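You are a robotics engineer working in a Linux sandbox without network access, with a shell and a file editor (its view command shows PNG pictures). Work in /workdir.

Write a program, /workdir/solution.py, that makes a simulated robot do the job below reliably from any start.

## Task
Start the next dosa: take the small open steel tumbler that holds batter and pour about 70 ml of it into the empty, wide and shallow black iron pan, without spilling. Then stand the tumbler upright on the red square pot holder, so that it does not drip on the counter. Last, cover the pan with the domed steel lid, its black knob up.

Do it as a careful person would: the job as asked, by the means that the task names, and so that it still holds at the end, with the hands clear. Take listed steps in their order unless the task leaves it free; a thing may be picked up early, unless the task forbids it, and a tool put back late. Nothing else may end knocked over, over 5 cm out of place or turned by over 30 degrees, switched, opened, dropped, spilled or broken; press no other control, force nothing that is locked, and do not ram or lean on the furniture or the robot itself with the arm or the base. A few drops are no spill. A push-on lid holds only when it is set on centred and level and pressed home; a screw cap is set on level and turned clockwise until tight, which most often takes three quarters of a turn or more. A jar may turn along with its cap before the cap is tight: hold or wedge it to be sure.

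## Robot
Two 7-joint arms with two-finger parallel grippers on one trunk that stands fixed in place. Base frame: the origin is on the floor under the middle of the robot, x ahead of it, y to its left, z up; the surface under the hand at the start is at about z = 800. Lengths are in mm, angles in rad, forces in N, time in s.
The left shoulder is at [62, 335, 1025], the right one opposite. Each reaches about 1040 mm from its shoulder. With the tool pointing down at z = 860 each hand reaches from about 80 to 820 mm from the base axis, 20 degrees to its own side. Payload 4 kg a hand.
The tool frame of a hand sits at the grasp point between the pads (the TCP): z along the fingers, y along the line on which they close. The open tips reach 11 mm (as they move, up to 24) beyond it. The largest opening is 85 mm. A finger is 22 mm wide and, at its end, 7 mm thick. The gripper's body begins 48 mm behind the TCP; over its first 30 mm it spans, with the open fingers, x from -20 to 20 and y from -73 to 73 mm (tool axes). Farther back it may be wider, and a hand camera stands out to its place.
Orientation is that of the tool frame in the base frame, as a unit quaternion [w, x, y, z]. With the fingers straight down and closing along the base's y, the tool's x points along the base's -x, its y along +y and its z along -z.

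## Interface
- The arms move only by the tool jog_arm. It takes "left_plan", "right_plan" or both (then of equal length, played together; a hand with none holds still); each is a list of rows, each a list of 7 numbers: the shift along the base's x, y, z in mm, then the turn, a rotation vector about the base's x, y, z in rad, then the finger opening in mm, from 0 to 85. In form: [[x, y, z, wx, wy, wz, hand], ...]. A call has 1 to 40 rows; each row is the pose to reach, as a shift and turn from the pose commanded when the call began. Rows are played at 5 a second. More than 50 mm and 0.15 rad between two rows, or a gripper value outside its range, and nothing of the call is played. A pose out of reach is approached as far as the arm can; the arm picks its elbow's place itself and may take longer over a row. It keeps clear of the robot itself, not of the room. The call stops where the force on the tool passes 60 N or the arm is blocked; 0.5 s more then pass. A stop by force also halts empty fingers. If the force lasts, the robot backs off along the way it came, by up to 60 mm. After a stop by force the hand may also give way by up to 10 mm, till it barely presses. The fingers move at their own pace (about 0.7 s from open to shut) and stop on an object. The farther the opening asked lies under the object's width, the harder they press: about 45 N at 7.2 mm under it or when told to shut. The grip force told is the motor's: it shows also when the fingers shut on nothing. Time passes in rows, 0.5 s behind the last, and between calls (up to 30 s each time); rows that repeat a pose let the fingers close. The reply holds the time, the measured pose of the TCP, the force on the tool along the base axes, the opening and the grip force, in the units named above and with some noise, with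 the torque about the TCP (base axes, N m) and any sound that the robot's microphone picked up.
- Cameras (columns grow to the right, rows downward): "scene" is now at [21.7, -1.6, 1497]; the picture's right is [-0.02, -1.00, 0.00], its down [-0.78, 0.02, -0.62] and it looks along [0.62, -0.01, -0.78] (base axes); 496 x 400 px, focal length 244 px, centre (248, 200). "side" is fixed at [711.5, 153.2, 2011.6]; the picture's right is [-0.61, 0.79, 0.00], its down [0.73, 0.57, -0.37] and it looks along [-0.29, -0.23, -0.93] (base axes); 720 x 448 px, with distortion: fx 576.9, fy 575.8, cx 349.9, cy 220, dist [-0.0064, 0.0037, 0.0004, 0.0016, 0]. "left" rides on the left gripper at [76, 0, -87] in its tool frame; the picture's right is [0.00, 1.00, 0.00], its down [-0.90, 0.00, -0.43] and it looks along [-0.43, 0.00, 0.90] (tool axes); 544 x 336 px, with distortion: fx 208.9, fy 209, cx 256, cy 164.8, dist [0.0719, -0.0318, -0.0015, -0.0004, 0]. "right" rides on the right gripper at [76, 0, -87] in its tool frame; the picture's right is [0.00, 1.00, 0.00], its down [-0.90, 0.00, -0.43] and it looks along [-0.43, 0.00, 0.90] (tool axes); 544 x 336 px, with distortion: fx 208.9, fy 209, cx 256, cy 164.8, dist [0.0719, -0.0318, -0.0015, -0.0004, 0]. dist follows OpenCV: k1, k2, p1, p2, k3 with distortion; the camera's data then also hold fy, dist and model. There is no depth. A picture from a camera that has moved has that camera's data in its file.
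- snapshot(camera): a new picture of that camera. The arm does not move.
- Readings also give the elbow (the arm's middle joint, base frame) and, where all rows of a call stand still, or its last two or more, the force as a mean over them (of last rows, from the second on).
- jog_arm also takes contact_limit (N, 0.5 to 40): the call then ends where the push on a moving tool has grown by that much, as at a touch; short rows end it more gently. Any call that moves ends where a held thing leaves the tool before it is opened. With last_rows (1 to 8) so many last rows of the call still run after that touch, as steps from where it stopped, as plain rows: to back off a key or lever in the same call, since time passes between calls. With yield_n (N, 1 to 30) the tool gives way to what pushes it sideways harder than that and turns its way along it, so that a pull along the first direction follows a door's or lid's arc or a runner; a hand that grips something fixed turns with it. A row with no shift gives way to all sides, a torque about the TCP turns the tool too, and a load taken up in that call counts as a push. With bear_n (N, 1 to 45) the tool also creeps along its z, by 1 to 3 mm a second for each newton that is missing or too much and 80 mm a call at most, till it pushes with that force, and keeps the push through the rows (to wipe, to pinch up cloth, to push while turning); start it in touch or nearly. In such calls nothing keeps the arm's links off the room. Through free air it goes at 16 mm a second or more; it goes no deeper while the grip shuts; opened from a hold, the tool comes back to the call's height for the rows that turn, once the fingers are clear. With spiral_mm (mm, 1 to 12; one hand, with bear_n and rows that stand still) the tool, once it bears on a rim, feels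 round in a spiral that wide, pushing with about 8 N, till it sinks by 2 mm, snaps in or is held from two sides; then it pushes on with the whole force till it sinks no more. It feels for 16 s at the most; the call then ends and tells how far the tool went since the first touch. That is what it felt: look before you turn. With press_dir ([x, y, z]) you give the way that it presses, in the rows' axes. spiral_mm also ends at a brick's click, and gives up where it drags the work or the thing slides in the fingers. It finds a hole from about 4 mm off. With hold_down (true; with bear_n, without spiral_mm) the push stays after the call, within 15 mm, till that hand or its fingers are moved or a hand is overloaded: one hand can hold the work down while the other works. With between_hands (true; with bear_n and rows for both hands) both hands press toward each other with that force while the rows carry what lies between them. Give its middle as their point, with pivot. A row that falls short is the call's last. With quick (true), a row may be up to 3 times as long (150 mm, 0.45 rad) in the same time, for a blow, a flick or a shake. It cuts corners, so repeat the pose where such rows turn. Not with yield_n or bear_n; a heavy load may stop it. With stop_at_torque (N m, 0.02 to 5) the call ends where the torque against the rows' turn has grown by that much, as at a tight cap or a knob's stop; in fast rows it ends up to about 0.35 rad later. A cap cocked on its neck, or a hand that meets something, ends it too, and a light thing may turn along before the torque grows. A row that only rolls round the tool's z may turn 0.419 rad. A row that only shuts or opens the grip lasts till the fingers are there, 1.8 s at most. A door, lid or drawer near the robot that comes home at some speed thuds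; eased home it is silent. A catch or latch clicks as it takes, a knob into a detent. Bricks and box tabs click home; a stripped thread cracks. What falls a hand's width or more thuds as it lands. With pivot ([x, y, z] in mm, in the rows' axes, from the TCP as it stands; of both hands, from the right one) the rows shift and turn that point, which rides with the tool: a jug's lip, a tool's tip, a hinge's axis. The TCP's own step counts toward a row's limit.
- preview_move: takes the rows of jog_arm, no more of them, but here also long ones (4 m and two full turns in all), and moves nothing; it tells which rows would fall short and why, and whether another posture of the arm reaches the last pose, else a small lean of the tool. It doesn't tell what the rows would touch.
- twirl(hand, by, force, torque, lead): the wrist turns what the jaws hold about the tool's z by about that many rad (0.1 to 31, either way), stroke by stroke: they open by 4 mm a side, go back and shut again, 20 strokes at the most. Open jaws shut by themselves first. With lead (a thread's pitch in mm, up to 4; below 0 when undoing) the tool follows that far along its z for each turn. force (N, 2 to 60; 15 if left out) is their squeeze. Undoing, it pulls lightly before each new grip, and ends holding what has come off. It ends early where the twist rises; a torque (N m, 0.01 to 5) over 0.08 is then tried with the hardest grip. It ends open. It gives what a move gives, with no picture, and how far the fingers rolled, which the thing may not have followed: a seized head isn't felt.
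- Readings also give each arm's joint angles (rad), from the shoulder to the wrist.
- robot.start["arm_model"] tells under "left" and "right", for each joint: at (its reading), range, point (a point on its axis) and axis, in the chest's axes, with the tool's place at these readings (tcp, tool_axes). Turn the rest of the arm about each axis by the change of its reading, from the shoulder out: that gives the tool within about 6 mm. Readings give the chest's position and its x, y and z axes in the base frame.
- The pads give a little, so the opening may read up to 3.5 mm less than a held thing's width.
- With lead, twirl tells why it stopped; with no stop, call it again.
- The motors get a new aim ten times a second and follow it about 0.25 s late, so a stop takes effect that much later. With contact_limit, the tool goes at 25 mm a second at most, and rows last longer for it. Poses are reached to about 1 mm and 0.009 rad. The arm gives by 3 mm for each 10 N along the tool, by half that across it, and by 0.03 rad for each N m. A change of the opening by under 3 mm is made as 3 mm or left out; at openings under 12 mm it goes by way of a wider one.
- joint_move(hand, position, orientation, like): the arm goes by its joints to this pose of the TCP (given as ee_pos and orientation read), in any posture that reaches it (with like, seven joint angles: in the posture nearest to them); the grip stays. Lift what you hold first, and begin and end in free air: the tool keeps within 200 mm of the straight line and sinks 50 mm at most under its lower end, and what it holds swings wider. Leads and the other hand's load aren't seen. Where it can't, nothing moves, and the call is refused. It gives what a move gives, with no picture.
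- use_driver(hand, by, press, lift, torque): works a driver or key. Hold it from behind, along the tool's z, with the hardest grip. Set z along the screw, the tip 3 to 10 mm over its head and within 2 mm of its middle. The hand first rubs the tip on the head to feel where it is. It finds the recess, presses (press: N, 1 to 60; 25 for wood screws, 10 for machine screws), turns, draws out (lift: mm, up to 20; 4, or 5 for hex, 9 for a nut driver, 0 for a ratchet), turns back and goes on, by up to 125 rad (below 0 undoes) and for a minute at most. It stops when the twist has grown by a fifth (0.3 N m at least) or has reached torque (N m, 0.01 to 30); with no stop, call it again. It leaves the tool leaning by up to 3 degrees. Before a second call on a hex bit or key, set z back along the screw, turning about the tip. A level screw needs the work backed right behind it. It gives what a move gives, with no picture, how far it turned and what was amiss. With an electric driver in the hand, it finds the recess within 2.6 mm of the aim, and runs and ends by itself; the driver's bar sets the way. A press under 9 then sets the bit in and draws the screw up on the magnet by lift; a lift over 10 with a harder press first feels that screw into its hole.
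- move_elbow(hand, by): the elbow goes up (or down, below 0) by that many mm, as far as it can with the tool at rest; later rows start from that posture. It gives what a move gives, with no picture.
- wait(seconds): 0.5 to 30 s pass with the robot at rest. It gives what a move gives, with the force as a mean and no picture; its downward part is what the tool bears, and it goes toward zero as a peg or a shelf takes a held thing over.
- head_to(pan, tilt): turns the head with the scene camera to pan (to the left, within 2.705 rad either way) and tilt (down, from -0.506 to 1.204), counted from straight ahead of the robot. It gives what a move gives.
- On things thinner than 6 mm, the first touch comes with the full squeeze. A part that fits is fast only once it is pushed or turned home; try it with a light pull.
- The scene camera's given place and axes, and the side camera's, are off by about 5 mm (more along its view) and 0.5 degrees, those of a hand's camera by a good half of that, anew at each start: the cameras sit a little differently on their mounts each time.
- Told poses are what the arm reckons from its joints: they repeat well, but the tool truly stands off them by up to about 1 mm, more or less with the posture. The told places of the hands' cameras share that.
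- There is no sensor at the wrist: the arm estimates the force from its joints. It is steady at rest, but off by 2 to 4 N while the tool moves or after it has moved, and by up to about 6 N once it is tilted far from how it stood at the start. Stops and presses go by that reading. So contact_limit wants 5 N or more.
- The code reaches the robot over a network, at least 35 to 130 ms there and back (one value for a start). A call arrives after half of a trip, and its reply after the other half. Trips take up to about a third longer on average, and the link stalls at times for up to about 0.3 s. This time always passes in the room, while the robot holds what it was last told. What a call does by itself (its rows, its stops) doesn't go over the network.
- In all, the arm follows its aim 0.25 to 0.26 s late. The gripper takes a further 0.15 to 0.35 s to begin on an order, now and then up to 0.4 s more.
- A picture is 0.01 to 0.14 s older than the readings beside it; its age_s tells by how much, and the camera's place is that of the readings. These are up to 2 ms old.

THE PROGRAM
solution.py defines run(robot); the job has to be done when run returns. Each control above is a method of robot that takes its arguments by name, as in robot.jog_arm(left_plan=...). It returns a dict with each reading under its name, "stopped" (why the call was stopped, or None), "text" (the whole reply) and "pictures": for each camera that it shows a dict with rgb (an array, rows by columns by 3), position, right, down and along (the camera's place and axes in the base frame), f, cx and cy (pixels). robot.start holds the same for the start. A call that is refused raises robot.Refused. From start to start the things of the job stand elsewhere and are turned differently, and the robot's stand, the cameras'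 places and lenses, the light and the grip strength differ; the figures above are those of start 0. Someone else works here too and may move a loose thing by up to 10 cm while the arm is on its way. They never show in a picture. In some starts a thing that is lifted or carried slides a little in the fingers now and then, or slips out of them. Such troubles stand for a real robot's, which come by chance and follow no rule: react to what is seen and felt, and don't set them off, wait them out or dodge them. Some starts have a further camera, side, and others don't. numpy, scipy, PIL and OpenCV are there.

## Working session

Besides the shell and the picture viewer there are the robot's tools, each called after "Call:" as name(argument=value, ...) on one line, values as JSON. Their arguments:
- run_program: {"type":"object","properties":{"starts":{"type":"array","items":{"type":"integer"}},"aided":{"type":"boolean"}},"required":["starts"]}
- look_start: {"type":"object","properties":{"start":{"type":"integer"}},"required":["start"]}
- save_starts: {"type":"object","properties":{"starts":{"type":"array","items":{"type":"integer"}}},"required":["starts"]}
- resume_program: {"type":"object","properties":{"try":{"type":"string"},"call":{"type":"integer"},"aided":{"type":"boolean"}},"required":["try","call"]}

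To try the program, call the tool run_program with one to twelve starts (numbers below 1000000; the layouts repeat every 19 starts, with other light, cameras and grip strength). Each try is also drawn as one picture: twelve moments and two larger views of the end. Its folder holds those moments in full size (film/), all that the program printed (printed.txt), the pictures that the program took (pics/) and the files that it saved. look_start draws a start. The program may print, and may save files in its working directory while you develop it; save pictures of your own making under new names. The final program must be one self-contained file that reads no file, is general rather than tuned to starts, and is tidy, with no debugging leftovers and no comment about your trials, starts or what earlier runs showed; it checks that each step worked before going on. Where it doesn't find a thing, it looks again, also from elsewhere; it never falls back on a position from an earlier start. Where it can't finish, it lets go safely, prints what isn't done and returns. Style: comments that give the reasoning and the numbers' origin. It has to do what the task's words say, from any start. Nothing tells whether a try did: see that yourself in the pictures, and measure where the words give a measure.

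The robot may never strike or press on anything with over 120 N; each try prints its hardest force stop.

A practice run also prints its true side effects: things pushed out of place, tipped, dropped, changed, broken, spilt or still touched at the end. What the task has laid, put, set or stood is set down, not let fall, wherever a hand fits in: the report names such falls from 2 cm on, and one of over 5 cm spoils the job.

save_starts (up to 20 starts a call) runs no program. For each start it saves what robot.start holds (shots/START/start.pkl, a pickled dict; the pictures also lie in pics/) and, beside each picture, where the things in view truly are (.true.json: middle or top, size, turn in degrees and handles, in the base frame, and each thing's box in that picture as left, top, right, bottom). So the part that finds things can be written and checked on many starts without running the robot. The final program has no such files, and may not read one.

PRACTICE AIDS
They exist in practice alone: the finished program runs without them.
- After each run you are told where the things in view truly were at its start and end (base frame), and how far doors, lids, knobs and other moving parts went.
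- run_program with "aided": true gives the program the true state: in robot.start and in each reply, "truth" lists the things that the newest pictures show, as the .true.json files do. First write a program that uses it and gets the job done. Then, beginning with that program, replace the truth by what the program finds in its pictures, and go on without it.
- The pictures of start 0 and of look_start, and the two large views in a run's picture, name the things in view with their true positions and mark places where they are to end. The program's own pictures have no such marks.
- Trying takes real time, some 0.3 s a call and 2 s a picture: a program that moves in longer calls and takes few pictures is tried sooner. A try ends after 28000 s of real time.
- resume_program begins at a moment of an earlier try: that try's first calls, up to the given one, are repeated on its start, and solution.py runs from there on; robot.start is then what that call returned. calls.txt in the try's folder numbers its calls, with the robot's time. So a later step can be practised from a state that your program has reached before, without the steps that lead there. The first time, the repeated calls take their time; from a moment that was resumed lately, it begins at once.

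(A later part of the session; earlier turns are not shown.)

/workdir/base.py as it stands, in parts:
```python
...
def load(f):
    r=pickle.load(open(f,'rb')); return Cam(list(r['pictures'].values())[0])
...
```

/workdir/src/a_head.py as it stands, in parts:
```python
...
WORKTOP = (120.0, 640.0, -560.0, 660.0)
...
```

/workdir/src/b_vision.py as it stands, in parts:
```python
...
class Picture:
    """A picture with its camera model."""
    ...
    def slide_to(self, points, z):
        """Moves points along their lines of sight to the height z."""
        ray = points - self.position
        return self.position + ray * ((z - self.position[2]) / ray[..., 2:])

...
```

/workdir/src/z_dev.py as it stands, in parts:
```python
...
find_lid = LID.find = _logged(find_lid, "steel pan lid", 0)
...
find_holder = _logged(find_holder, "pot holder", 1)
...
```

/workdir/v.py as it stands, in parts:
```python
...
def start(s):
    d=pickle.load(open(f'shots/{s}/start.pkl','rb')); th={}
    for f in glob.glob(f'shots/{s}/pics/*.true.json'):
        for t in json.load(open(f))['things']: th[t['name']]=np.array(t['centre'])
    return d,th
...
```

```bash
cd /workdir && cat src/e_job.py src/z_dev.py build.sh v.py
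```

```text
# ---------------------------------------------------------------------------------- the job

AMOUNT = 70.0
FIRST_POUR = 60.0           # a degree of tilt is 4 ml, so this can't overshoot; the rest is topped up
CLOSE_ENOUGH = 3.0
LIP_BEARING = rad(60)       # from the fingers' heading to the point of the lip that pours: clear of the left finger
CARRY_Z = 1005.0            # the load's underside clears the pan, the tallest thing on the way, by 40 mm
TRIES = 4


class Thing:
    """What a hand needs to know to take a round thing from the side."""

    def __init__(self, name, find, radius, rim_height, grip, pitch, width, way_in):
        self.name, self.find, self.radius, self.rim_height = name, find, radius, rim_height
        self.grip = grip            # the grasp point, as (short of the axis, above the rim)
        self.pitch, self.width = pitch, width
        self.way_in = way_in        # where to stop and look on the way to it, as (short of it, above it)

    def grasp_point(self, rim, heading, stand_off=(0, 0)):
        short, above = np.add(self.grip, stand_off)
        return rim - short * compass(heading) + above * UP


# Gripped 26 under the rim with the fingers 25 degrees down, the rim clears the palm by 7 mm, the hand camera
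# sees the batter, and the wrist passes over the lid. The last stretch runs along the fingers, under the lip.
TUMBLER = Thing("tumbler", find_tumbler, TUMBLER_RIM, TUMBLER_HEIGHT, grip=(4, -26), pitch=rad(25), width=65,
                way_in=[(120, 130), (60, 58), (60, 28), (0, 0)])
# The pan is out of reach for a hand that points down. At 40 degrees the finger tips end 4 mm over the dome.
LID = Thing("lid", find_lid, LID_RIM, LID_RIM_HEIGHT, grip=(4, KNOB_HEIGHT + 3), pitch=rad(40), width=31,
            way_in=[(110, 140), (48, 48), (0, 0)])


class Job:
    def __init__(self, robot):
        self.robot = robot
        self.left, self.right = Hand(robot, "left"), Hand(robot, "right")
        self.at_first = None        # the batter in the tumbler before any was poured
        self.picked_from = None

    # ------------------------------------------------------------------ finding

    def head_picture(self):
        return Picture(self.robot.snapshot(camera="scene")["pictures"]["scene"])

    def search(self, name, find, box):
        """Looks for a thing with the head, turning it if need be."""
        for pan, tilt in ((0, 0.9), (0.4, 0.8), (-0.4, 0.8), (0, 0.6)):
            self.robot.head_to(pan=pan, tilt=tilt)
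            found = find(self.head_picture(), box)
            if found is not None:
                return found
        raise Failed(f"the {name} is nowhere to be seen")

    # ------------------------------------------------------------------ taking and setting down

    def take(self, hand, thing):
        for idle in (self.left, self.right):
            idle.park()
        rim = self.search(thing.name, thing.find, WORKTOP)
        hand.raise_ahead()
        for _ in range(TRIES):
            rim[2] = COUNTER_Z + thing.rim_height
            heading = hand.heading_for(rim, thing.pitch, back=thing.way_in[0][0])
            tool = tilted(heading, thing.pitch)
            hand.swing(thing.grasp_point(rim, heading, thing.way_in[0]), tool)
            for k, stand_off in enumerate(thing.way_in):
                if k:
                    hand.move(thing.grasp_point(rim, heading, stand_off), tool, speed=60)
                seen = thing.find(hand.look(), around(rim, 130))
                if seen is None:
                    raise Failed("lost")
                rim[:2] = seen[:2]
            break
        hand.grip(SHUT)
        print("gap", hand.gap)
        hand.load = thing
        hand.rim = hand.orientation.T @ (rim - hand.position)
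        hand.axis = hand.orientation.T @ UP
        self.picked_from = rim
        hand.move(hand.position + 15 * UP, speed=40)
        self.check_load(hand)
        hand.move(hand.position + (CARRY_Z - COUNTER_Z - 15) * UP, speed=120)
        self.check_load(hand)

    def check_load(self, hand):
        picture = hand.look()
        rim, share = fit_ring(picture, hand.load_rim(), hand.load.radius, hand.orientation @ hand.axis)
        print("held", hand.load.name, hand.orientation.T @ (rim - hand.position), share)
        return picture, rim

    def carry(self, hand, rim, heading, speed=150):
        hand.move(*hand.pose_for(rim, heading), speed=speed, spin=0.4)

    def set_down(self, hand, rim, heading):
        thing = hand.load
        self.carry(hand, rim + 14 * UP, heading, speed=100)
        touched = hand.lower(28)
        print("touch", touched, hand.load_rim() - rim)
        hand.look()
        hand.load = None
        hand.grip(OPEN)
        grasp = hand.position
        for short, above in thing.way_in[-2::-1]:
            hand.move(grasp - short * compass(heading) + above * UP, speed=80)
            thing.find(hand.look(), around(rim, 50), rim[2] - thing.rim_height)

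    def near_pan(self, hand):
        pan = self.pan
        heading = hand.heading_for(pan, hand.load.pitch)
        z = CARRY_Z + hand.load.rim_height
        for short in (270, 200):
            spot = flat(pan) - short * compass(heading) + (z + 30) * UP
            self.carry(hand, spot, hand.heading_for(spot, hand.load.pitch))
            seen = find_pan(hand.look(), around(pan, 120))
        return seen, heading

    # ------------------------------------------------------------------ the steps

    def batter_left(self):
        hand = self.right
        hand.wait(3)
        picture, rim = self.check_load(hand)
        level, axis = read_level(picture, rim, hand.orientation @ hand.axis)
        print("level", level, volume_at(level), np.degrees(axis[:2]))
        return volume_at(level)

    def pour(self):
        hand = self.right
        self.left.park()
        self.right.park()
        self.pan = self.search("pan", find_pan, STOVE)
        self.holder = self.search("pot holder", find_holder, WORKTOP)
        self.take(hand, TUMBLER)
        pan, heading = self.near_pan(hand)
        outward = compass(heading + LIP_BEARING)

        def pose(tilt):
            tip = turn(np.cross(UP, outward) * tilt)
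            foot = (tip @ (-10 * outward - TUMBLER_HEIGHT * UP))[2]
            lip = flat(pan) - 8 * outward + (PAN_RIM_Z + 14 - min(foot, -30)) * UP
            return hand.pose_for(lip - tip @ outward * TUMBLER_RIM, heading, tip)

        def tip(start, end, rate):
            rows = min(MOST_ROWS, int(np.ceil(np.pi / 2 * abs(end - start) / rate / ROW_TIME)) + 1)
            if not hand.play([pose(start + (end - start) * f) for f in eased(rows)]):
                raise Failed("the tumbler can't be tilted")

        position, orientation = pose(0)
        hand.move(position + 25 * UP, orientation, speed=150)
        hand.move(position, orientation, speed=80)
        left = self.at_first = self.batter_left()
        extra = 0.0
        for round_ in range(5):
            poured = self.at_first - left
            print("poured", poured)
            if poured > AMOUNT - CLOSE_ENOUGH:
                break
            tilt = tilt_that_leaves(self.at_first - (FIRST_POUR if round_ == 0 else AMOUNT)) + extra
            brink = tilt_that_leaves(left) - rad(6)
            print("tilt", np.degrees([brink, tilt]))
            tip(0, brink, rad(25))
            self.check_load(hand)
            tip(brink, tilt, rad(4))
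            hand.wait(6)
            hand.look()
            tip(tilt, 0, rad(25))
            left = self.batter_left()
            extra = tilt - tilt_that_leaves(left)

    def stand_tumbler(self):
        hand = self.right
        z = CARRY_Z + TUMBLER_HEIGHT
        hand.move(hand.position + 25 * UP)
        heading = hand.heading_for(self.holder, TUMBLER.pitch, back=60)
        spot = flat(self.holder) - 260 * compass(heading) + z * UP
        self.carry(hand, spot, hand.heading_for(spot, TUMBLER.pitch))
        holder = find_holder(hand.look(), around(self.holder, 130))
        self.head_picture()
        self.carry(hand, flat(holder) + z * UP, heading)
        self.head_picture()
        self.carry(hand, holder + (TUMBLER_HEIGHT + 50) * UP, heading)
        self.head_picture()
        self.check_load(hand)
        self.set_down(hand, holder + TUMBLER_HEIGHT * UP, heading)

    def cover_pan(self):
        hand = self.left
        self.right.park()
        self.pan = self.search("pan", find_pan, STOVE)
        self.take(hand, LID)
        pan, heading = self.near_pan(hand)
        self.carry(hand, flat(pan) + CARRY_Z * UP, heading)
        self.check_load(hand)
        self.set_down(hand, flat(pan) + 955 * UP, heading)
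        hand.park()
        self.head_picture()


def run(robot):
    job = Job(robot)
    job.pour()
    job.stand_tumbler()
    job.cover_pan()


# ---- development harness
import pickle, inspect
np.set_printoptions(precision=1, suppress=True, linewidth=200)
_truth = {}
class _Spy:
    def __init__(s, robot): s._r = robot; s.start = robot.start; s.Refused = robot.Refused; s.n = 0; s._t(robot.start)
    def _t(s, r):
        for t in r.get("truth", []): _truth[t["name"]] = t
    def __getattr__(s, name):
        def call(**kw):
            r = getattr(s._r, name)(**kw); s.n += 1; s._t(r)
            who = [f.function for f in inspect.stack()[1:7] if not f.function.startswith("<")]
            if name == "snapshot":
                tag = [w for w in who if w not in ("look", "head_picture")][0]
                pickle.dump(dict(r, last={k: v for k, v in s.last.items() if k not in ("pictures", "text")}), open("snap_%03d_%s_%s.pkl" % (s.n, kw["camera"], tag), "wb"))
                for n in ("steel tumbler", "steel pan lid"):
                    for t in r.get("truth", []):
                        h = "right" if "tumb" in n else "left"
                        if t["name"] == n and s.last[h + "_finger_gap"] < 80:
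                            w, x, y, z = s.last[h + "_orientation"]
                            print("   #%d true in hand" % s.n, Rotation.from_quat([x, y, z, w]).as_matrix().T @ (np.array(t["centre"]) - s.last[h + "_ee_pos"]), "tilt", t["tilt"])
            else:
                s.last = r
                h = kw.get("hand") or ("left" if "left_plan" in kw else "right" if "right_plan" in kw else None)
                if h:
                    print("   #%d t%.0f %s %s" % (s.n, r["time_s"], h[0], "/".join(who[1:4])), np.round(r[h + "_ee_pos"]).astype(int), "q", np.array(r[h + "_joint angles"]), "ez %.0f gap %.1f" % (r[h + "_elbow"][2], r[h + "_finger_gap"]), r["stopped"] or "", [l for l in r["text"].split("\n") if "reach" in l or "sound" in l or "heard" in l] or "")
            return r
        return call
def _logged(find, name, z):
    def f(picture, box, *a, **k):
        c = find(picture, box, *a, **k)
        t = _truth.get(name)
        if t:
            t = np.array([*t["centre"][:2], t["foot_top_z"][z > 0] + (2 if z == 0 else -0.5)])
            print("   find", name, None if c is None else c - t)
            if USE_TRUTH: return t
        else: print("   find", name, c)
        return c
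    return f
find_tumbler = TUMBLER.find = _logged(find_tumbler, "steel tumbler", 1)
find_lid = LID.find = _logged(find_lid, "steel pan lid", 0)
find_pan = _logged(find_pan, "iron dosa pan", 1)
find_holder = _logged(find_holder, "pot holder", 1)
_run = run
def run(robot):
    import sys
    out = sys.stdout
    sys.stdout = open("log.txt", "w", buffering=1)
    try: _run(_Spy(robot))
    finally: sys.stdout = out
    print("".join(l for l in open("log.txt") if not l.startswith("   "))[-600:])
#!/bin/bash
cd /workdir
cat src/[a-e]_*.py > solution.py
case $1 in
 truth) cat src/z_dev.py >> solution.py; echo "USE_TRUTH = True" >> solution.py;;
 dev) cat src/z_dev.py >> solution.py; echo "USE_TRUTH = False" >> solution.py;;
esac
python3 -c "import runpy; runpy.run_path('solution.py')" && wc -l solution.py
import glob, json, pickle, sys
exec(open('src/a_head.py').read()+open('src/b_vision.py').read())
np.set_printoptions(precision=1,suppress=True,linewidth=220)
def start(s):
    d=pickle.load(open(f'shots/{s}/start.pkl','rb')); th={}
    for f in glob.glob(f'shots/{s}/pics/*.true.json'):
        for t in json.load(open(f))['things']: th[t['name']]=np.array(t['centre'])
    return d,th
def snap(f):
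    r=pickle.load(open(f,'rb')); p=Picture(list(r['pictures'].values())[0])
    return p,{t['name']:t for t in r.get('truth',[])}
```

```bash
cd /workdir && ls runs/007_start2 && cat runs/007_start2/log.txt | cut -c1-190
```

```text
calls.txt
film
film.png
log.txt
pics
printed.txt
snap_004_scene_search.pkl
snap_006_scene_search.pkl
snap_008_scene_search.pkl
snap_011_right_take.pkl
snap_013_right_take.pkl
snap_015_right_take.pkl
snap_017_right_take.pkl
snap_020_right_check_load.pkl
snap_022_right_check_load.pkl
snap_024_right_near_pan.pkl
snap_026_right_near_pan.pkl
snap_030_right_check_load.pkl
snap_032_right_check_load.pkl
snap_035_right_pour.pkl
snap_038_right_check_load.pkl
snap_040_right_check_load.pkl
snap_043_right_pour.pkl
snap_046_right_check_load.pkl
snap_049_right_stand_tumbler.pkl
snap_050_scene_stand_tumbler.pkl
snap_052_scene_stand_tumbler.pkl
snap_054_scene_stand_tumbler.pkl
snap_055_right_check_load.pkl
snap_058_right_set_down.pkl
snap_061_right_set_down.pkl
snap_063_right_set_down.pkl
snap_065_right_set_down.pkl
snap_069_scene_search.pkl
snap_071_scene_search.pkl
snap_074_left_take.pkl
snap_076_left_take.pkl
snap_078_left_take.pkl
snap_081_left_check_load.pkl
snap_083_left_check_load.pkl
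snap_085_left_near_pan.pkl
snap_087_left_near_pan.pkl
snap_089_left_check_load.pkl
snap_092_left_set_down.pkl
snap_095_left_set_down.pkl
snap_097_left_set_down.pkl
snap_099_scene_cover_pan.pkl
solution.py
   #1 t8 l park/pour/run [ 345  617 1315] q [-0.9 -0.2 -0.   1.4 -0.   1.2  0. ] ez 1436 gap 85.3  
   #2 t16 r park/pour/run [ 344 -618 1315] q [-0.9 -0.2 -0.1  1.4 -0.1  1.2  0.1] ez 1437 gap 85.3  
   find iron dosa pan [-6.  -4.9 -0.2]
   find pot holder [  0.2 -16.4   0.5]
   find steel tumbler [-9.  -4.   9.5]
   #9 t26 r raise_ahead/take/pour [ 502 -241 1215] q [ 1.  -0.4  0.9  1.9 -0.3  0.7  0.7] ez 1420 gap 85.3  
   #10 t33 r take/pour/run [ 350 -181 1000] q [-1.1  1.1 -1.4  2.  -0.1  0.9  1.7] ez 1229 gap 85.3  
   find steel tumbler [-2.8  0.8 -3. ]
   #12 t36 r try_move/move/take [ 336 -122  928] q [-1.   1.2 -1.3  2.2 -0.   0.6  1.7] ez 1184 gap 85.3  
   find steel tumbler [-2.7  0.1 -1.8]
   #14 t38 r try_move/move/take [ 337 -122  897] q [-0.9  1.2 -1.2  2.2  0.   0.6  1.8] ez 1163 gap 85.3  
   find steel tumbler [-2.7 -0.  -2.3]
   #16 t40 r try_move/move/take [324 -64 870] q [-0.8  1.3 -1.2  2.2  0.   0.3  1.7] ez 1136 gap 85.3  
   find steel tumbler [-2.7  0.4 -2.5]
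   #18 t42 r grip/take/pour [324 -65 870] q [-0.8  1.3 -1.2  2.2  0.   0.3  1.7] ez 1136 gap 64.8  
gap 64.8
   #19 t43 r try_move/move/take [324 -64 884] q [-0.8  1.3 -1.2  2.2  0.   0.3  1.7] ez 1149 gap 64.8  
   #20 true in hand [-18.   -0.8  13.4] tilt 0
held tumbler [23.1 -3.3 -4.8] 0.9833333333333333
   #21 t47 r try_move/move/take [ 324  -64 1074] q [-1.   0.9 -1.6  2.1 -0.2  0.7  1.5] ez 1285 gap 64.8  
   #22 true in hand [-18.5  -0.3  13.6] tilt 0
held tumbler [23.2 -3.5 -4.6] 0.975
   #23 t51 r try_move/move/carry [ 517 -208 1105] q [-1.3  0.8 -1.6  2.1 -0.3  0.4  1.3] ez 1329 gap 64.8  
   #24 true in hand [-18.2  -0.5  13.3] tilt 0
   find iron dosa pan [ 0.1  2.6 -5. ]
   #25 t52 r try_move/move/carry [ 583 -188 1104] q [-1.1  0.7 -1.5  2.1 -0.4  0.   1.2] ez 1362 gap 64.8  
   #26 true in hand [-18.2  -1.   13.9] tilt 0
   find iron dosa pan [-0.2  3.9 -5.1]
   #27 t55 r try_move/move/pour [ 764 -175 1075] q [-0.4  0.6 -0.9  1.7 -0.8 -0.4  1.2] ez 1365 gap 64.8  
   #28 t56 r try_move/move/pour [ 762 -174 1049] q [-0.4  0.7 -0.9  1.8 -0.7 -0.5  1.1] ez 1348 gap 64.8  
   #30 true in hand [-17.4  -0.3  13.4] tilt 0
held tumbler [23.5 -3.7 -5.5] 0.925
level 53.5771625552804 127.41246480511143 [-0.2  0.1]
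poured 0.0
tilt [46.  66.6]
   #31 t64 r tip/pour/run [ 763 -182 1050] q [ 0.2  0.6 -0.4  1.4 -1.8 -0.8  2.5] ez 1371 gap 64.8  
   #32 true in hand [-16.3  -0.3  13.6] tilt 46
held tumbler [23.  -3.1 -5.6] 0.9166666666666666
   #33 t73 r tip/pour/run [ 764 -174 1037] q [ 0.3  0.7 -0.4  1.3 -1.8 -1.1  2.8] ez 1339 gap 64.8  
   #35 true in hand [-17.    0.   13.3] tilt 66
   #36 t85 r tip/pour/run [ 764 -175 1050] q [-0.4  0.7 -0.9  1.8 -0.7 -0.4  1.1] ez 1354 gap 64.8  
   #38 true in hand [-18.1  -0.5  13.5] tilt 0
held tumbler [23.1 -3.7 -5.7] 0.925
level 31.165577178427014 67.54682244647253 [-0.1  0.1]
poured 59.865642358638894
tilt [60.5 69.1]
   #39 t93 r tip/pour/run [ 762 -176 1040] q [ 0.3  0.7 -0.4  1.3 -1.9 -1.   2.7] ez 1351 gap 64.8  
   #40 true in hand [-16.3   0.6  13.7] tilt 60
held tumbler [22.9 -2.7 -5.3] 0.825
   #41 t98 r tip/pour/run [ 764 -173 1039] q [ 0.4  0.7 -0.3  1.3 -1.8 -1.1  2.8] ez 1336 gap 64.8  
   #43 true in hand [-16.4   0.3  14. ] tilt 69
   #44 t110 r tip/pour/run [ 764 -175 1050] q [-0.4  0.7 -0.8  1.8 -0.7 -0.4  1.1] ez 1355 gap 64.8  
   #46 true in hand [-17.5  -0.9  13.5] tilt 0
held tumbler [23.3 -3.7 -5.2] 0.9083333333333333
level 26.614244037886724 56.25374243024236 [0.1 0.2]
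poured 71.15872237486906
   #47 t114 r try_move/move/stand_tumbler [ 764 -176 1075] q [-0.3  0.6 -0.8  1.7 -0.8 -0.3  1.1] ez 1373 gap 64.8  
   #48 t122 r try_move/move/carry [ 247   69 1074] q [-0.5  0.9 -1.6  2.1 -0.2  0.4  1.3] ez 1289 gap 64.8  
   #49 true in hand [-18.3  -0.8  13.9] tilt 0
   find pot holder None
   #50 true in hand [-18.3  -0.8  13.9] tilt 0
   #51 t126 r try_move/move/carry [ 349  306 1074] q [ 0.6  0.6 -0.8  1.8 -0.8 -0.4  1.1] ez 1379 gap 64.8  
   #52 true in hand [-17.7   0.1  13.5] tilt 0
   #53 t128 r try_move/move/carry [349 305 932] q [ 0.6  0.9 -0.9  1.9 -0.4 -0.8  0.9] ez 1274 gap 64.8  
   #54 true in hand [-17.7  -0.8  13.7] tilt 0
   #55 true in hand [-17.5   0.1  14. ] tilt 0
held tumbler [23.7 -3.6 -4.7] 0.9166666666666666
   #56 t129 r try_move/move/carry [350 305 896] q [ 0.6  1.  -0.9  1.9 -0.3 -0.9  0.9] ez 1242 gap 64.8  
   #57 t133 r lower/set_down/stand_tumbler [351 305 881] q [ 0.6  1.1 -0.9  1.9 -0.3 -0.9  0.9] ez 1225 gap 64.8 stopped in row 16 (right hand): the force on the tool changed by as much as w
touch True [ 1.  -0.4 -0.5]
   #58 true in hand [-17.5  -1.   14.1] tilt 1
   #59 t135 r grip/set_down/stand_tumbler [351 305 881] q [ 0.6  1.1 -0.9  1.9 -0.3 -0.9  0.9] ez 1228 gap 85.3  
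   #60 t137 r try_move/move/set_down [326 251 908] q [ 0.5  1.  -0.9  2.1 -0.3 -1.   0.8] ez 1264 gap 85.3  
   find steel tumbler [-3.2  0.7 -2.2]
   #62 t138 r try_move/move/set_down [326 251 939] q [ 0.5  0.9 -0.9  2.1 -0.4 -0.9  0.9] ez 1294 gap 85.3  
   find steel tumbler [-3.3  0.5 -1.9]
   #64 t141 r try_move/move/set_down [ 301  196 1011] q [ 0.4  0.6 -1.1  2.3 -0.5 -0.8  0.8] ez 1369 gap 85.3  
   find steel tumbler [-3.8 -0.3  0.6]
   #66 t147 r raise_ahead/park/cover_pan [ 502 -242 1215] q [ 1.  -0.4  0.9  1.9 -0.3  0.7  0.8] ez 1419 gap 85.3  
   #67 t152 r park/cover_pan/run [ 344 -618 1315] q [-0.8 -0.2 -0.   1.4 -0.   1.2  0. ] ez 1437 gap 85.3  
   find iron dosa pan [ 15.2  -9.5 -12.3]
   find steel pan lid [-6.1 -3.9  5.7]
   #72 t161 l raise_ahead/take/cover_pan [ 502  241 1215] q [ 1.  -0.4  0.9  1.9 -0.3  0.7  0.7] ez 1420 gap 85.3  
   #73 t165 l take/cover_pan/run [ 252 -202 1003] q [ 1.3  0.3  0.1  2.1  0.4 -0.1 -0.4] ez 1430 gap 85.3  
   find steel pan lid [ 0.1  2.5 -2. ]
   #75 t169 l try_move/move/take [ 274 -260  912] q [ 1.4  0.6  0.2  2.   0.3 -0.3 -0.4] ez 1378 gap 85.3  
   find steel pan lid [-0.7  2.1 -2.7]
   #77 t171 l try_move/move/take [ 290 -306  864] q [ 1.3  0.7  0.2  1.9  0.3 -0.4 -0.4] ez 1334 gap 85.3  
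   find steel pan lid [-0.7  2.  -3.2]
   #79 t173 l grip/take/cover_pan [ 290 -305  864] q [ 1.3  0.7  0.2  1.9  0.3 -0.4 -0.4] ez 1335 gap 33.5  
gap 33.5
   #80 t174 l try_move/move/take [ 290 -306  879] q [ 1.3  0.7  0.2  1.9  0.3 -0.3 -0.4] ez 1344 gap 33.5  
   #81 true in hand [-22.6   0.1  23.4] tilt 0
held lid [-48.8   0.1  43.4] 0.5916666666666667
   #82 t178 l try_move/move/take [ 290 -305 1069] q [ 1.   0.4 -0.3  1.7  0.4  0.2 -0.4] ez 1412 gap 33.5  
   #83 true in hand [-21.9   0.3  24. ] tilt 0
held lid [-48.7   0.5  43.6] 0.55
   #84 t183 l try_move/move/carry [ 549   19 1099] q [ 0.3  0.2 -0.3  1.9  0.1  0.2 -0.1] ez 1440 gap 33.5  
   #85 true in hand [-21.9   0.   23.6] tilt 0
   find iron dosa pan [ 0.1  0.9 -6.5]
   #86 t184 l try_move/move/carry [ 608  -18 1099] q [ 0.4  0.3 -0.2  1.7  0.2  0.3 -0.2] ez 1426 gap 33.5  
   #87 true in hand [-22.   -0.5  23.5] tilt 0
   find iron dosa pan [-4.3  8.4 -4.2]
   #88 t188 l try_move/move/carry [ 775 -127 1068] q [ 0.5  0.8 -0.2  0.9  0.2  0.5 -0.1] ez 1317 gap 33.5  
   #89 true in hand [-22.5   0.   24.1] tilt 0
held lid [-48.8  -0.3  43.4] 0.6166666666666667
   #90 t189 l try_move/move/carry [ 776 -127 1032] q [ 0.5  0.8 -0.2  1.   0.2  0.4 -0.1] ez 1309 gap 33.5  
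   #91 t192 l lower/set_down/cover_pan [ 776 -128 1025] q [ 0.5  0.8 -0.2  1.   0.2  0.4 -0.1] ez 1308 gap 33.5 stopped in row 11 (left hand): the force on the tool changed by as much as was
touch True [ 0.4 -1.1  7.8]
   #92 true in hand [-22.2   0.4  23.3] tilt 0
   #93 t194 l grip/set_down/cover_pan [ 776 -127 1025] q [ 0.5  0.8 -0.1  1.   0.2  0.4 -0.1] ez 1308 gap 85.3  
   #94 t196 l try_move/move/set_down [ 736 -101 1074] q [ 0.5  0.7 -0.2  1.2  0.2  0.4 -0.1] ez 1353 gap 85.3  
   find steel pan lid [-1.9  1.7 -2.5]
   #96 t199 l try_move/move/set_down [ 684  -66 1164] q [ 0.4  0.5 -0.2  1.2  0.2  0.6 -0.1] ez 1399 gap 85.3  
   find steel pan lid [-1.4  1.8 -1.7]
   #98 t203 l park/cover_pan/run [ 344  618 1314] q [-0.9 -0.2 -0.   1.4 -0.   1.2  0. ] ez 1436 gap 85.3  
```

View /workdir/runs/007_start2/film.png

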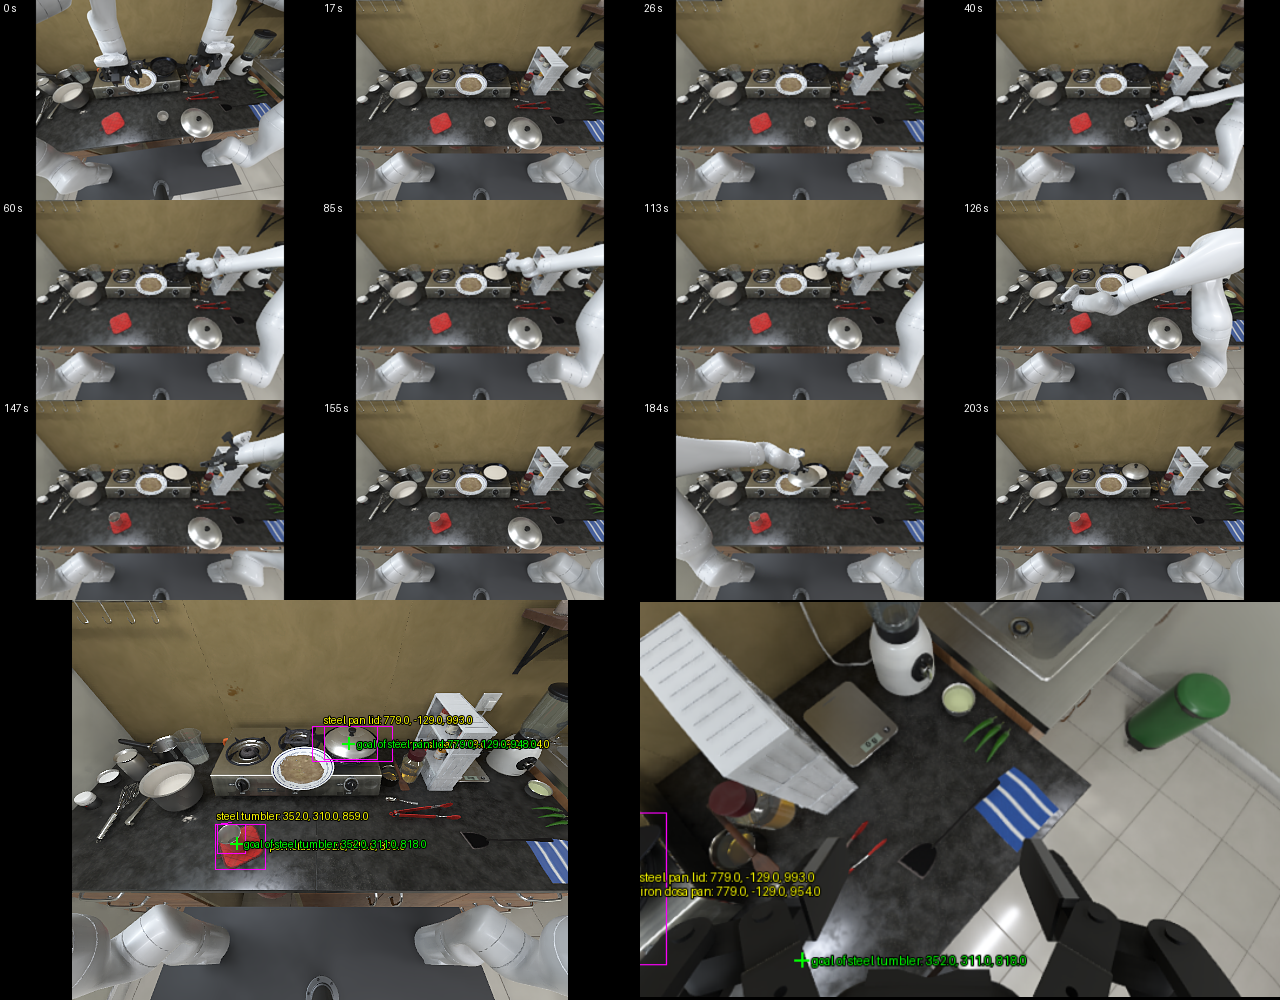

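```bash
cd /workdir && cat tilep.py && R=runs/007_start2 && python3 tilep.py viz/a.png 2 1.5 - $R/snap_024* $R/snap_026* $R/snap_030* $R/snap_049* $R/snap_085* $R/snap_087* $R/snap_089* $R/snap_097*
```

```text
import sys, cv2, numpy as np, pickle, glob
# tilep.py out cols scale crop globs
out=sys.argv[1]; cols=int(sys.argv[2]); sc=float(sys.argv[3]); c=sys.argv[4]; ims=[]
for f in sys.argv[5:]:
    r=pickle.load(open(f,'rb')); im=list(r['pictures'].values())[0]['rgb'][:,:,::-1].copy()
    if c!='-': x0,y0,x1,y1=map(int,c.split(',')); im=im[y0:y1,x0:x1]
    im=cv2.resize(im,None,fx=sc,fy=sc,interpolation=cv2.INTER_CUBIC if sc>=1 else cv2.INTER_AREA)
    cv2.putText(im,f.split('/')[-1][5:-4],(4,14),0,0.45,(0,255,255),1); ims.append(im)
h=max(i.shape[0] for i in ims); w=max(i.shape[1] for i in ims); rows=(len(ims)+cols-1)//cols
M=np.zeros((rows*h,cols*w,3),np.uint8)
for k,i in enumerate(ims): M[k//cols*h:k//cols*h+i.shape[0],k%cols*w:k%cols*w+i.shape[1]]=i
cv2.imwrite(out,M)
```

View /workdir/viz/a.png

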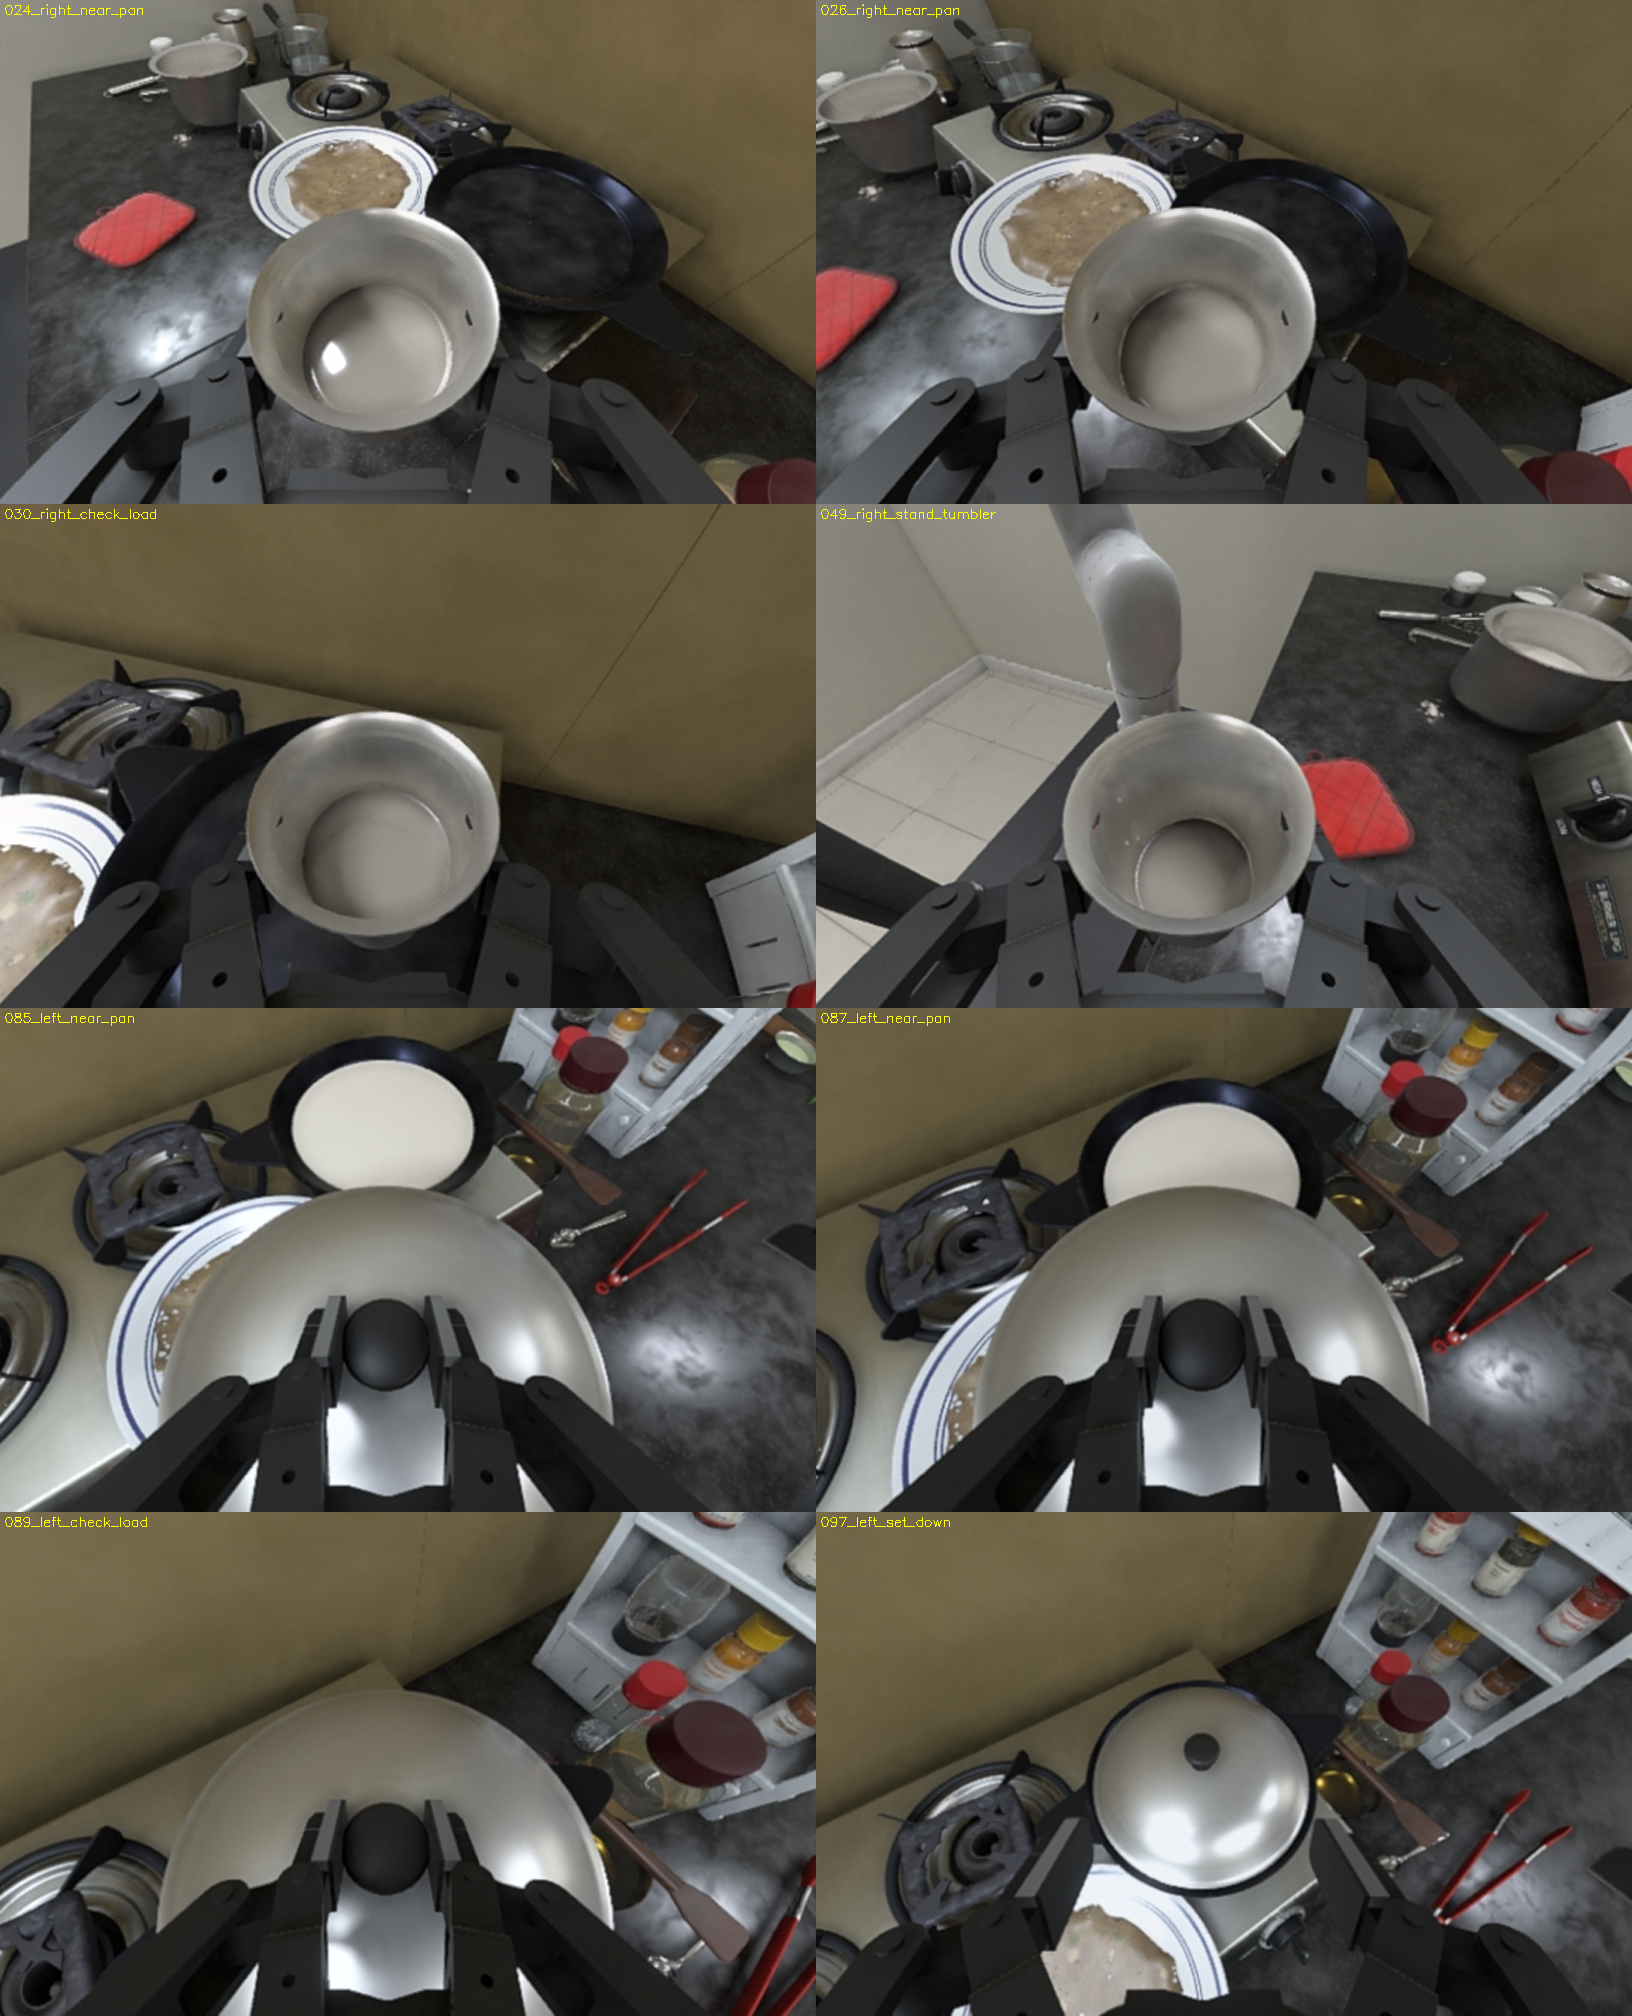

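```bash
cd /workdir && cat t5.py && python3 t5.py 2>&1 | tail -42 | cut -c1-170; sed -n 1,12p runs/007_start2/calls.txt | cut -c1-200
```

```text
from v import *
def e(c,t,z): return '  --none--  ' if c is None else '%5.1f z%5.1f'%(np.linalg.norm((c-t)[:2]),c[2]-z)
for s in range(38):
    d,th=start(s); p=Picture(d['pictures']['scene'])
    print(s,e(find_tumbler(p,WORKTOP),th['steel tumbler'],895.5),'|',e(find_lid(p,WORKTOP),th['steel pan lid'],802),'|',e(find_pan(p,STOVE),th['iron dosa pan'],966),'|',e(find_holder(p,WORKTOP),th['pot holder'],812))
0   7.1 z  6.9 |   7.5 z  1.7 |  11.0 z -2.1 |  11.6 z  0.0
1  12.2 z  6.6 |  12.7 z  1.1 | 101.3 z  8.5 |  14.3 z  0.0
2   9.9 z  9.6 |   6.9 z  6.0 |   5.7 z -1.3 |  15.5 z  0.0
3  14.3 z  6.5 |   8.5 z  1.5 |  15.6 z -1.5 |  20.2 z  0.0
4  10.4 z 18.0 |   9.5 z  3.8 |   7.2 z  3.8 |  17.5 z  0.0
5  15.5 z  5.9 |   9.4 z -1.1 |  25.7 z  3.0 |  23.8 z  0.0
6   8.6 z 14.5 |   7.5 z  9.7 |   8.0 z  5.8 |   3.2 z  0.0
7   3.9 z 16.9 |   5.1 z 12.3 | 214.9 z -3.2 |   3.9 z  0.0
8   4.4 z  3.1 |   3.0 z  2.8 |   5.9 z -4.5 |   5.6 z  0.0
9   7.4 z -1.3 |   6.2 z -4.9 |  24.1 z -1.8 |  13.6 z  0.0
10   9.7 z  9.3 |  13.0 z  2.9 |  19.9 z  3.6 |   2.5 z  0.0
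11   7.7 z  8.2 |   9.9 z  1.9 |  16.2 z  0.4 |  18.1 z  0.0
12   2.3 z -1.3 |   4.0 z  0.2 |   9.8 z  4.3 |  12.8 z  0.0
13  14.2 z  4.7 |  16.3 z  4.6 |  33.3 z  1.5 |  18.9 z  0.0
14   3.4 z  0.8 |   4.9 z  5.3 |  24.4 z 17.6 |  11.5 z  0.0
15   4.0 z  6.5 |   7.8 z  3.8 |   6.3 z  0.8 |  14.3 z  0.0
16   4.0 z 18.8 |   7.5 z 11.9 |   9.2 z  5.2 |   2.7 z  0.0
17  10.5 z  5.6 |  12.3 z  5.5 |  20.0 z  2.3 |  19.3 z  0.0
18   4.2 z  1.2 |   6.1 z -1.5 |  18.7 z 11.4 |  15.5 z  0.0
19  12.7 z 21.9 |   7.4 z 10.8 |   4.7 z  4.3 |  19.4 z  0.0
20   8.7 z -0.0 |   8.6 z -3.0 |  53.4 z 19.2 |  16.7 z  0.0
21   2.1 z  2.8 |   5.6 z -4.3 |   7.6 z -8.3 |  17.7 z  0.0
22  12.7 z 13.3 |   8.9 z  4.4 |  15.4 z  4.2 |  11.4 z  0.0
23   3.5 z 10.4 |   7.6 z  4.8 |   7.1 z  2.7 |   3.4 z  0.0
24   9.6 z  8.6 |   3.4 z  3.7 |   3.6 z-10.2 |  15.3 z  0.0
25  11.3 z 13.8 |   8.0 z 10.1 |   9.6 z  1.1 |   9.1 z  0.0
26   3.2 z  7.1 |   4.5 z  6.2 |  11.6 z -2.0 |   4.4 z  0.0
27   7.7 z 12.0 |  10.9 z  3.2 | 515.5 z -7.3 |  20.1 z  0.0
28   7.4 z  3.9 |   7.6 z -4.7 |  19.0 z  1.5 |  15.4 z  0.0
29   3.7 z  6.2 |   2.6 z  9.8 |  14.1 z 16.1 |  12.6 z  0.0
30  12.2 z  1.5 |  13.0 z -4.6 |  60.3 z 16.2 |   9.4 z  0.0
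31   5.0 z  5.3 |   7.0 z  6.1 |  23.5 z 19.4 |   7.5 z  0.0
32   1.2 z  7.3 |   3.4 z  9.8 |  15.3 z 15.8 |   8.4 z  0.0
33   4.2 z  6.6 |   8.1 z  4.1 |   8.4 z  1.8 |   5.3 z  0.0
34   5.0 z  1.5 |  11.1 z -1.0 | 104.7 z  8.0 |  14.9 z  0.0
35   2.5 z -1.6 |   5.1 z -4.3 |  16.1 z -1.3 |  23.1 z  0.0
36   8.8 z  2.5 |  12.2 z  1.6 |  25.2 z 12.4 |   6.0 z  0.0
37   3.5 z -0.6 |   2.6 z  5.2 |   7.4 z -1.8 |  17.6 z  0.0
1 7.9 s joint_move
2 15.8 s joint_move
3 17.0 s head_to
4 17.1 s snapshot
5 18.4 s head_to
6 18.5 s snapshot
7 19.6 s head_to
8 19.7 s snapshot
9 25.5 s joint_move
10 32.8 s joint_move
11 32.9 s snapshot
12 36.1 s jog_arm
```

```bash
cd /workdir && cat > t7.py <<'E'
from v import *
for s in range(0,38,2):
    d,th=start(s); p=Picture(d['pictures']['scene'])
    t=[t for t in json.load(open(glob.glob(f'shots/{s}/pics/*scene.true.json')[0]))['things'] if t['name']=='pot holder'][0]
    h=find_holder(p,WORKTOP); l=find_lid(p,WORKTOP); l=p.slide_to(l,802)
    print(s,(h-th['pot holder'])[:2],(l-th['steel pan lid'])[:2], (h-th['pot holder']-l+th['steel pan lid'])[:2],{k:v for k,v in t.items() if k in('size','turn','turn_deg','yaw')})
print(t)
E
python3 t7.py
```

```text
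0 [11.6  0.3] [ 5.6 -6.3] [6.1 6.6] {'size': [142.0, 161.0, 12.0], 'yaw': 159.0}
2 [  0.2 -15.5] [-3.8 -5.7] [ 4.  -9.8] {'size': [142.0, 161.0, 12.0], 'yaw': 30.0}
4 [-1.2 17.5] [3.9 7.7] [-5.   9.8] {'size': [142.0, 161.0, 12.0], 'yaw': -121.0}
6 [-0.3 -3.2] [3.6 3.3] [-3.9 -6.5] {'size': [142.0, 161.0, 12.0], 'yaw': 2.0}
8 [5.6 0.3] [-0.5 -3.8] [6.  4.1] {'size': [142.0, 161.0, 12.0], 'yaw': 141.0}
10 [2.  1.5] [ 2.2 12.3] [ -0.2 -10.7] {'size': [142.0, 161.0, 12.0], 'yaw': -5.0}
12 [ -3.8 -12.2] [3.6 2. ] [ -7.3 -14.2] {'size': [142.0, 161.0, 12.0], 'yaw': -18.0}
14 [-10.5   4.5] [5.5 3. ] [-16.    1.6] {'size': [142.0, 161.0, 12.0], 'yaw': -96.0}
16 [ 1.7 -2.1] [ 9.6 -0.1] [-7.9 -2.1] {'size': [142.0, 161.0, 12.0], 'yaw': -40.0}
18 [  6.5 -14.1] [5.5 1.1] [  1.  -15.2] {'size': [142.0, 161.0, 12.0], 'yaw': 10.0}
20 [-16.4  -3. ] [-5.3  7.9] [-11. -11.] {'size': [142.0, 161.0, 12.0], 'yaw': -47.0}
22 [-11.4   0.9] [2.  7.3] [-13.5  -6.4] {'size': [142.0, 161.0, 12.0], 'yaw': -40.0}
24 [-14.9  -3.4] [-1.7 -0.3] [-13.2  -3.1] {'size': [142.0, 161.0, 12.0], 'yaw': -82.0}
26 [-4.4 -0.6] [ 6.8 -0.7] [-11.2   0. ] {'size': [142.0, 161.0, 12.0], 'yaw': -88.0}
28 [ 1.1 15.3] [-1.2  9.2] [2.3 6.2] {'size': [142.0, 161.0, 12.0], 'yaw': 175.0}
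30 [-4.6  8.2] [-14.2   6.1] [9.6 2.2] {'size': [142.0, 161.0, 12.0], 'yaw': 150.0}
32 [ 2.9 -7.9] [ 1.6 -0.9] [ 1.3 -7. ] {'size': [142.0, 161.0, 12.0], 'yaw': -4.0}
34 [13.7 -6. ] [10.4  2.2] [ 3.2 -8.3] {'size': [142.0, 161.0, 12.0], 'yaw': 85.0}
36 [-4.   4.4] [ 6.7 10.5] [-10.8  -6.1] {'size': [142.0, 161.0, 12.0], 'yaw': -61.0}
{'name': 'pot holder', 'centre': [398.0, 359.0, 806.0], 'size': [142.0, 161.0, 12.0], 'yaw': -61.0, 'tilt': 0, 'foot_top_z': [800.0, 812.0], 'box': [145, 210, 186, 248]}
```

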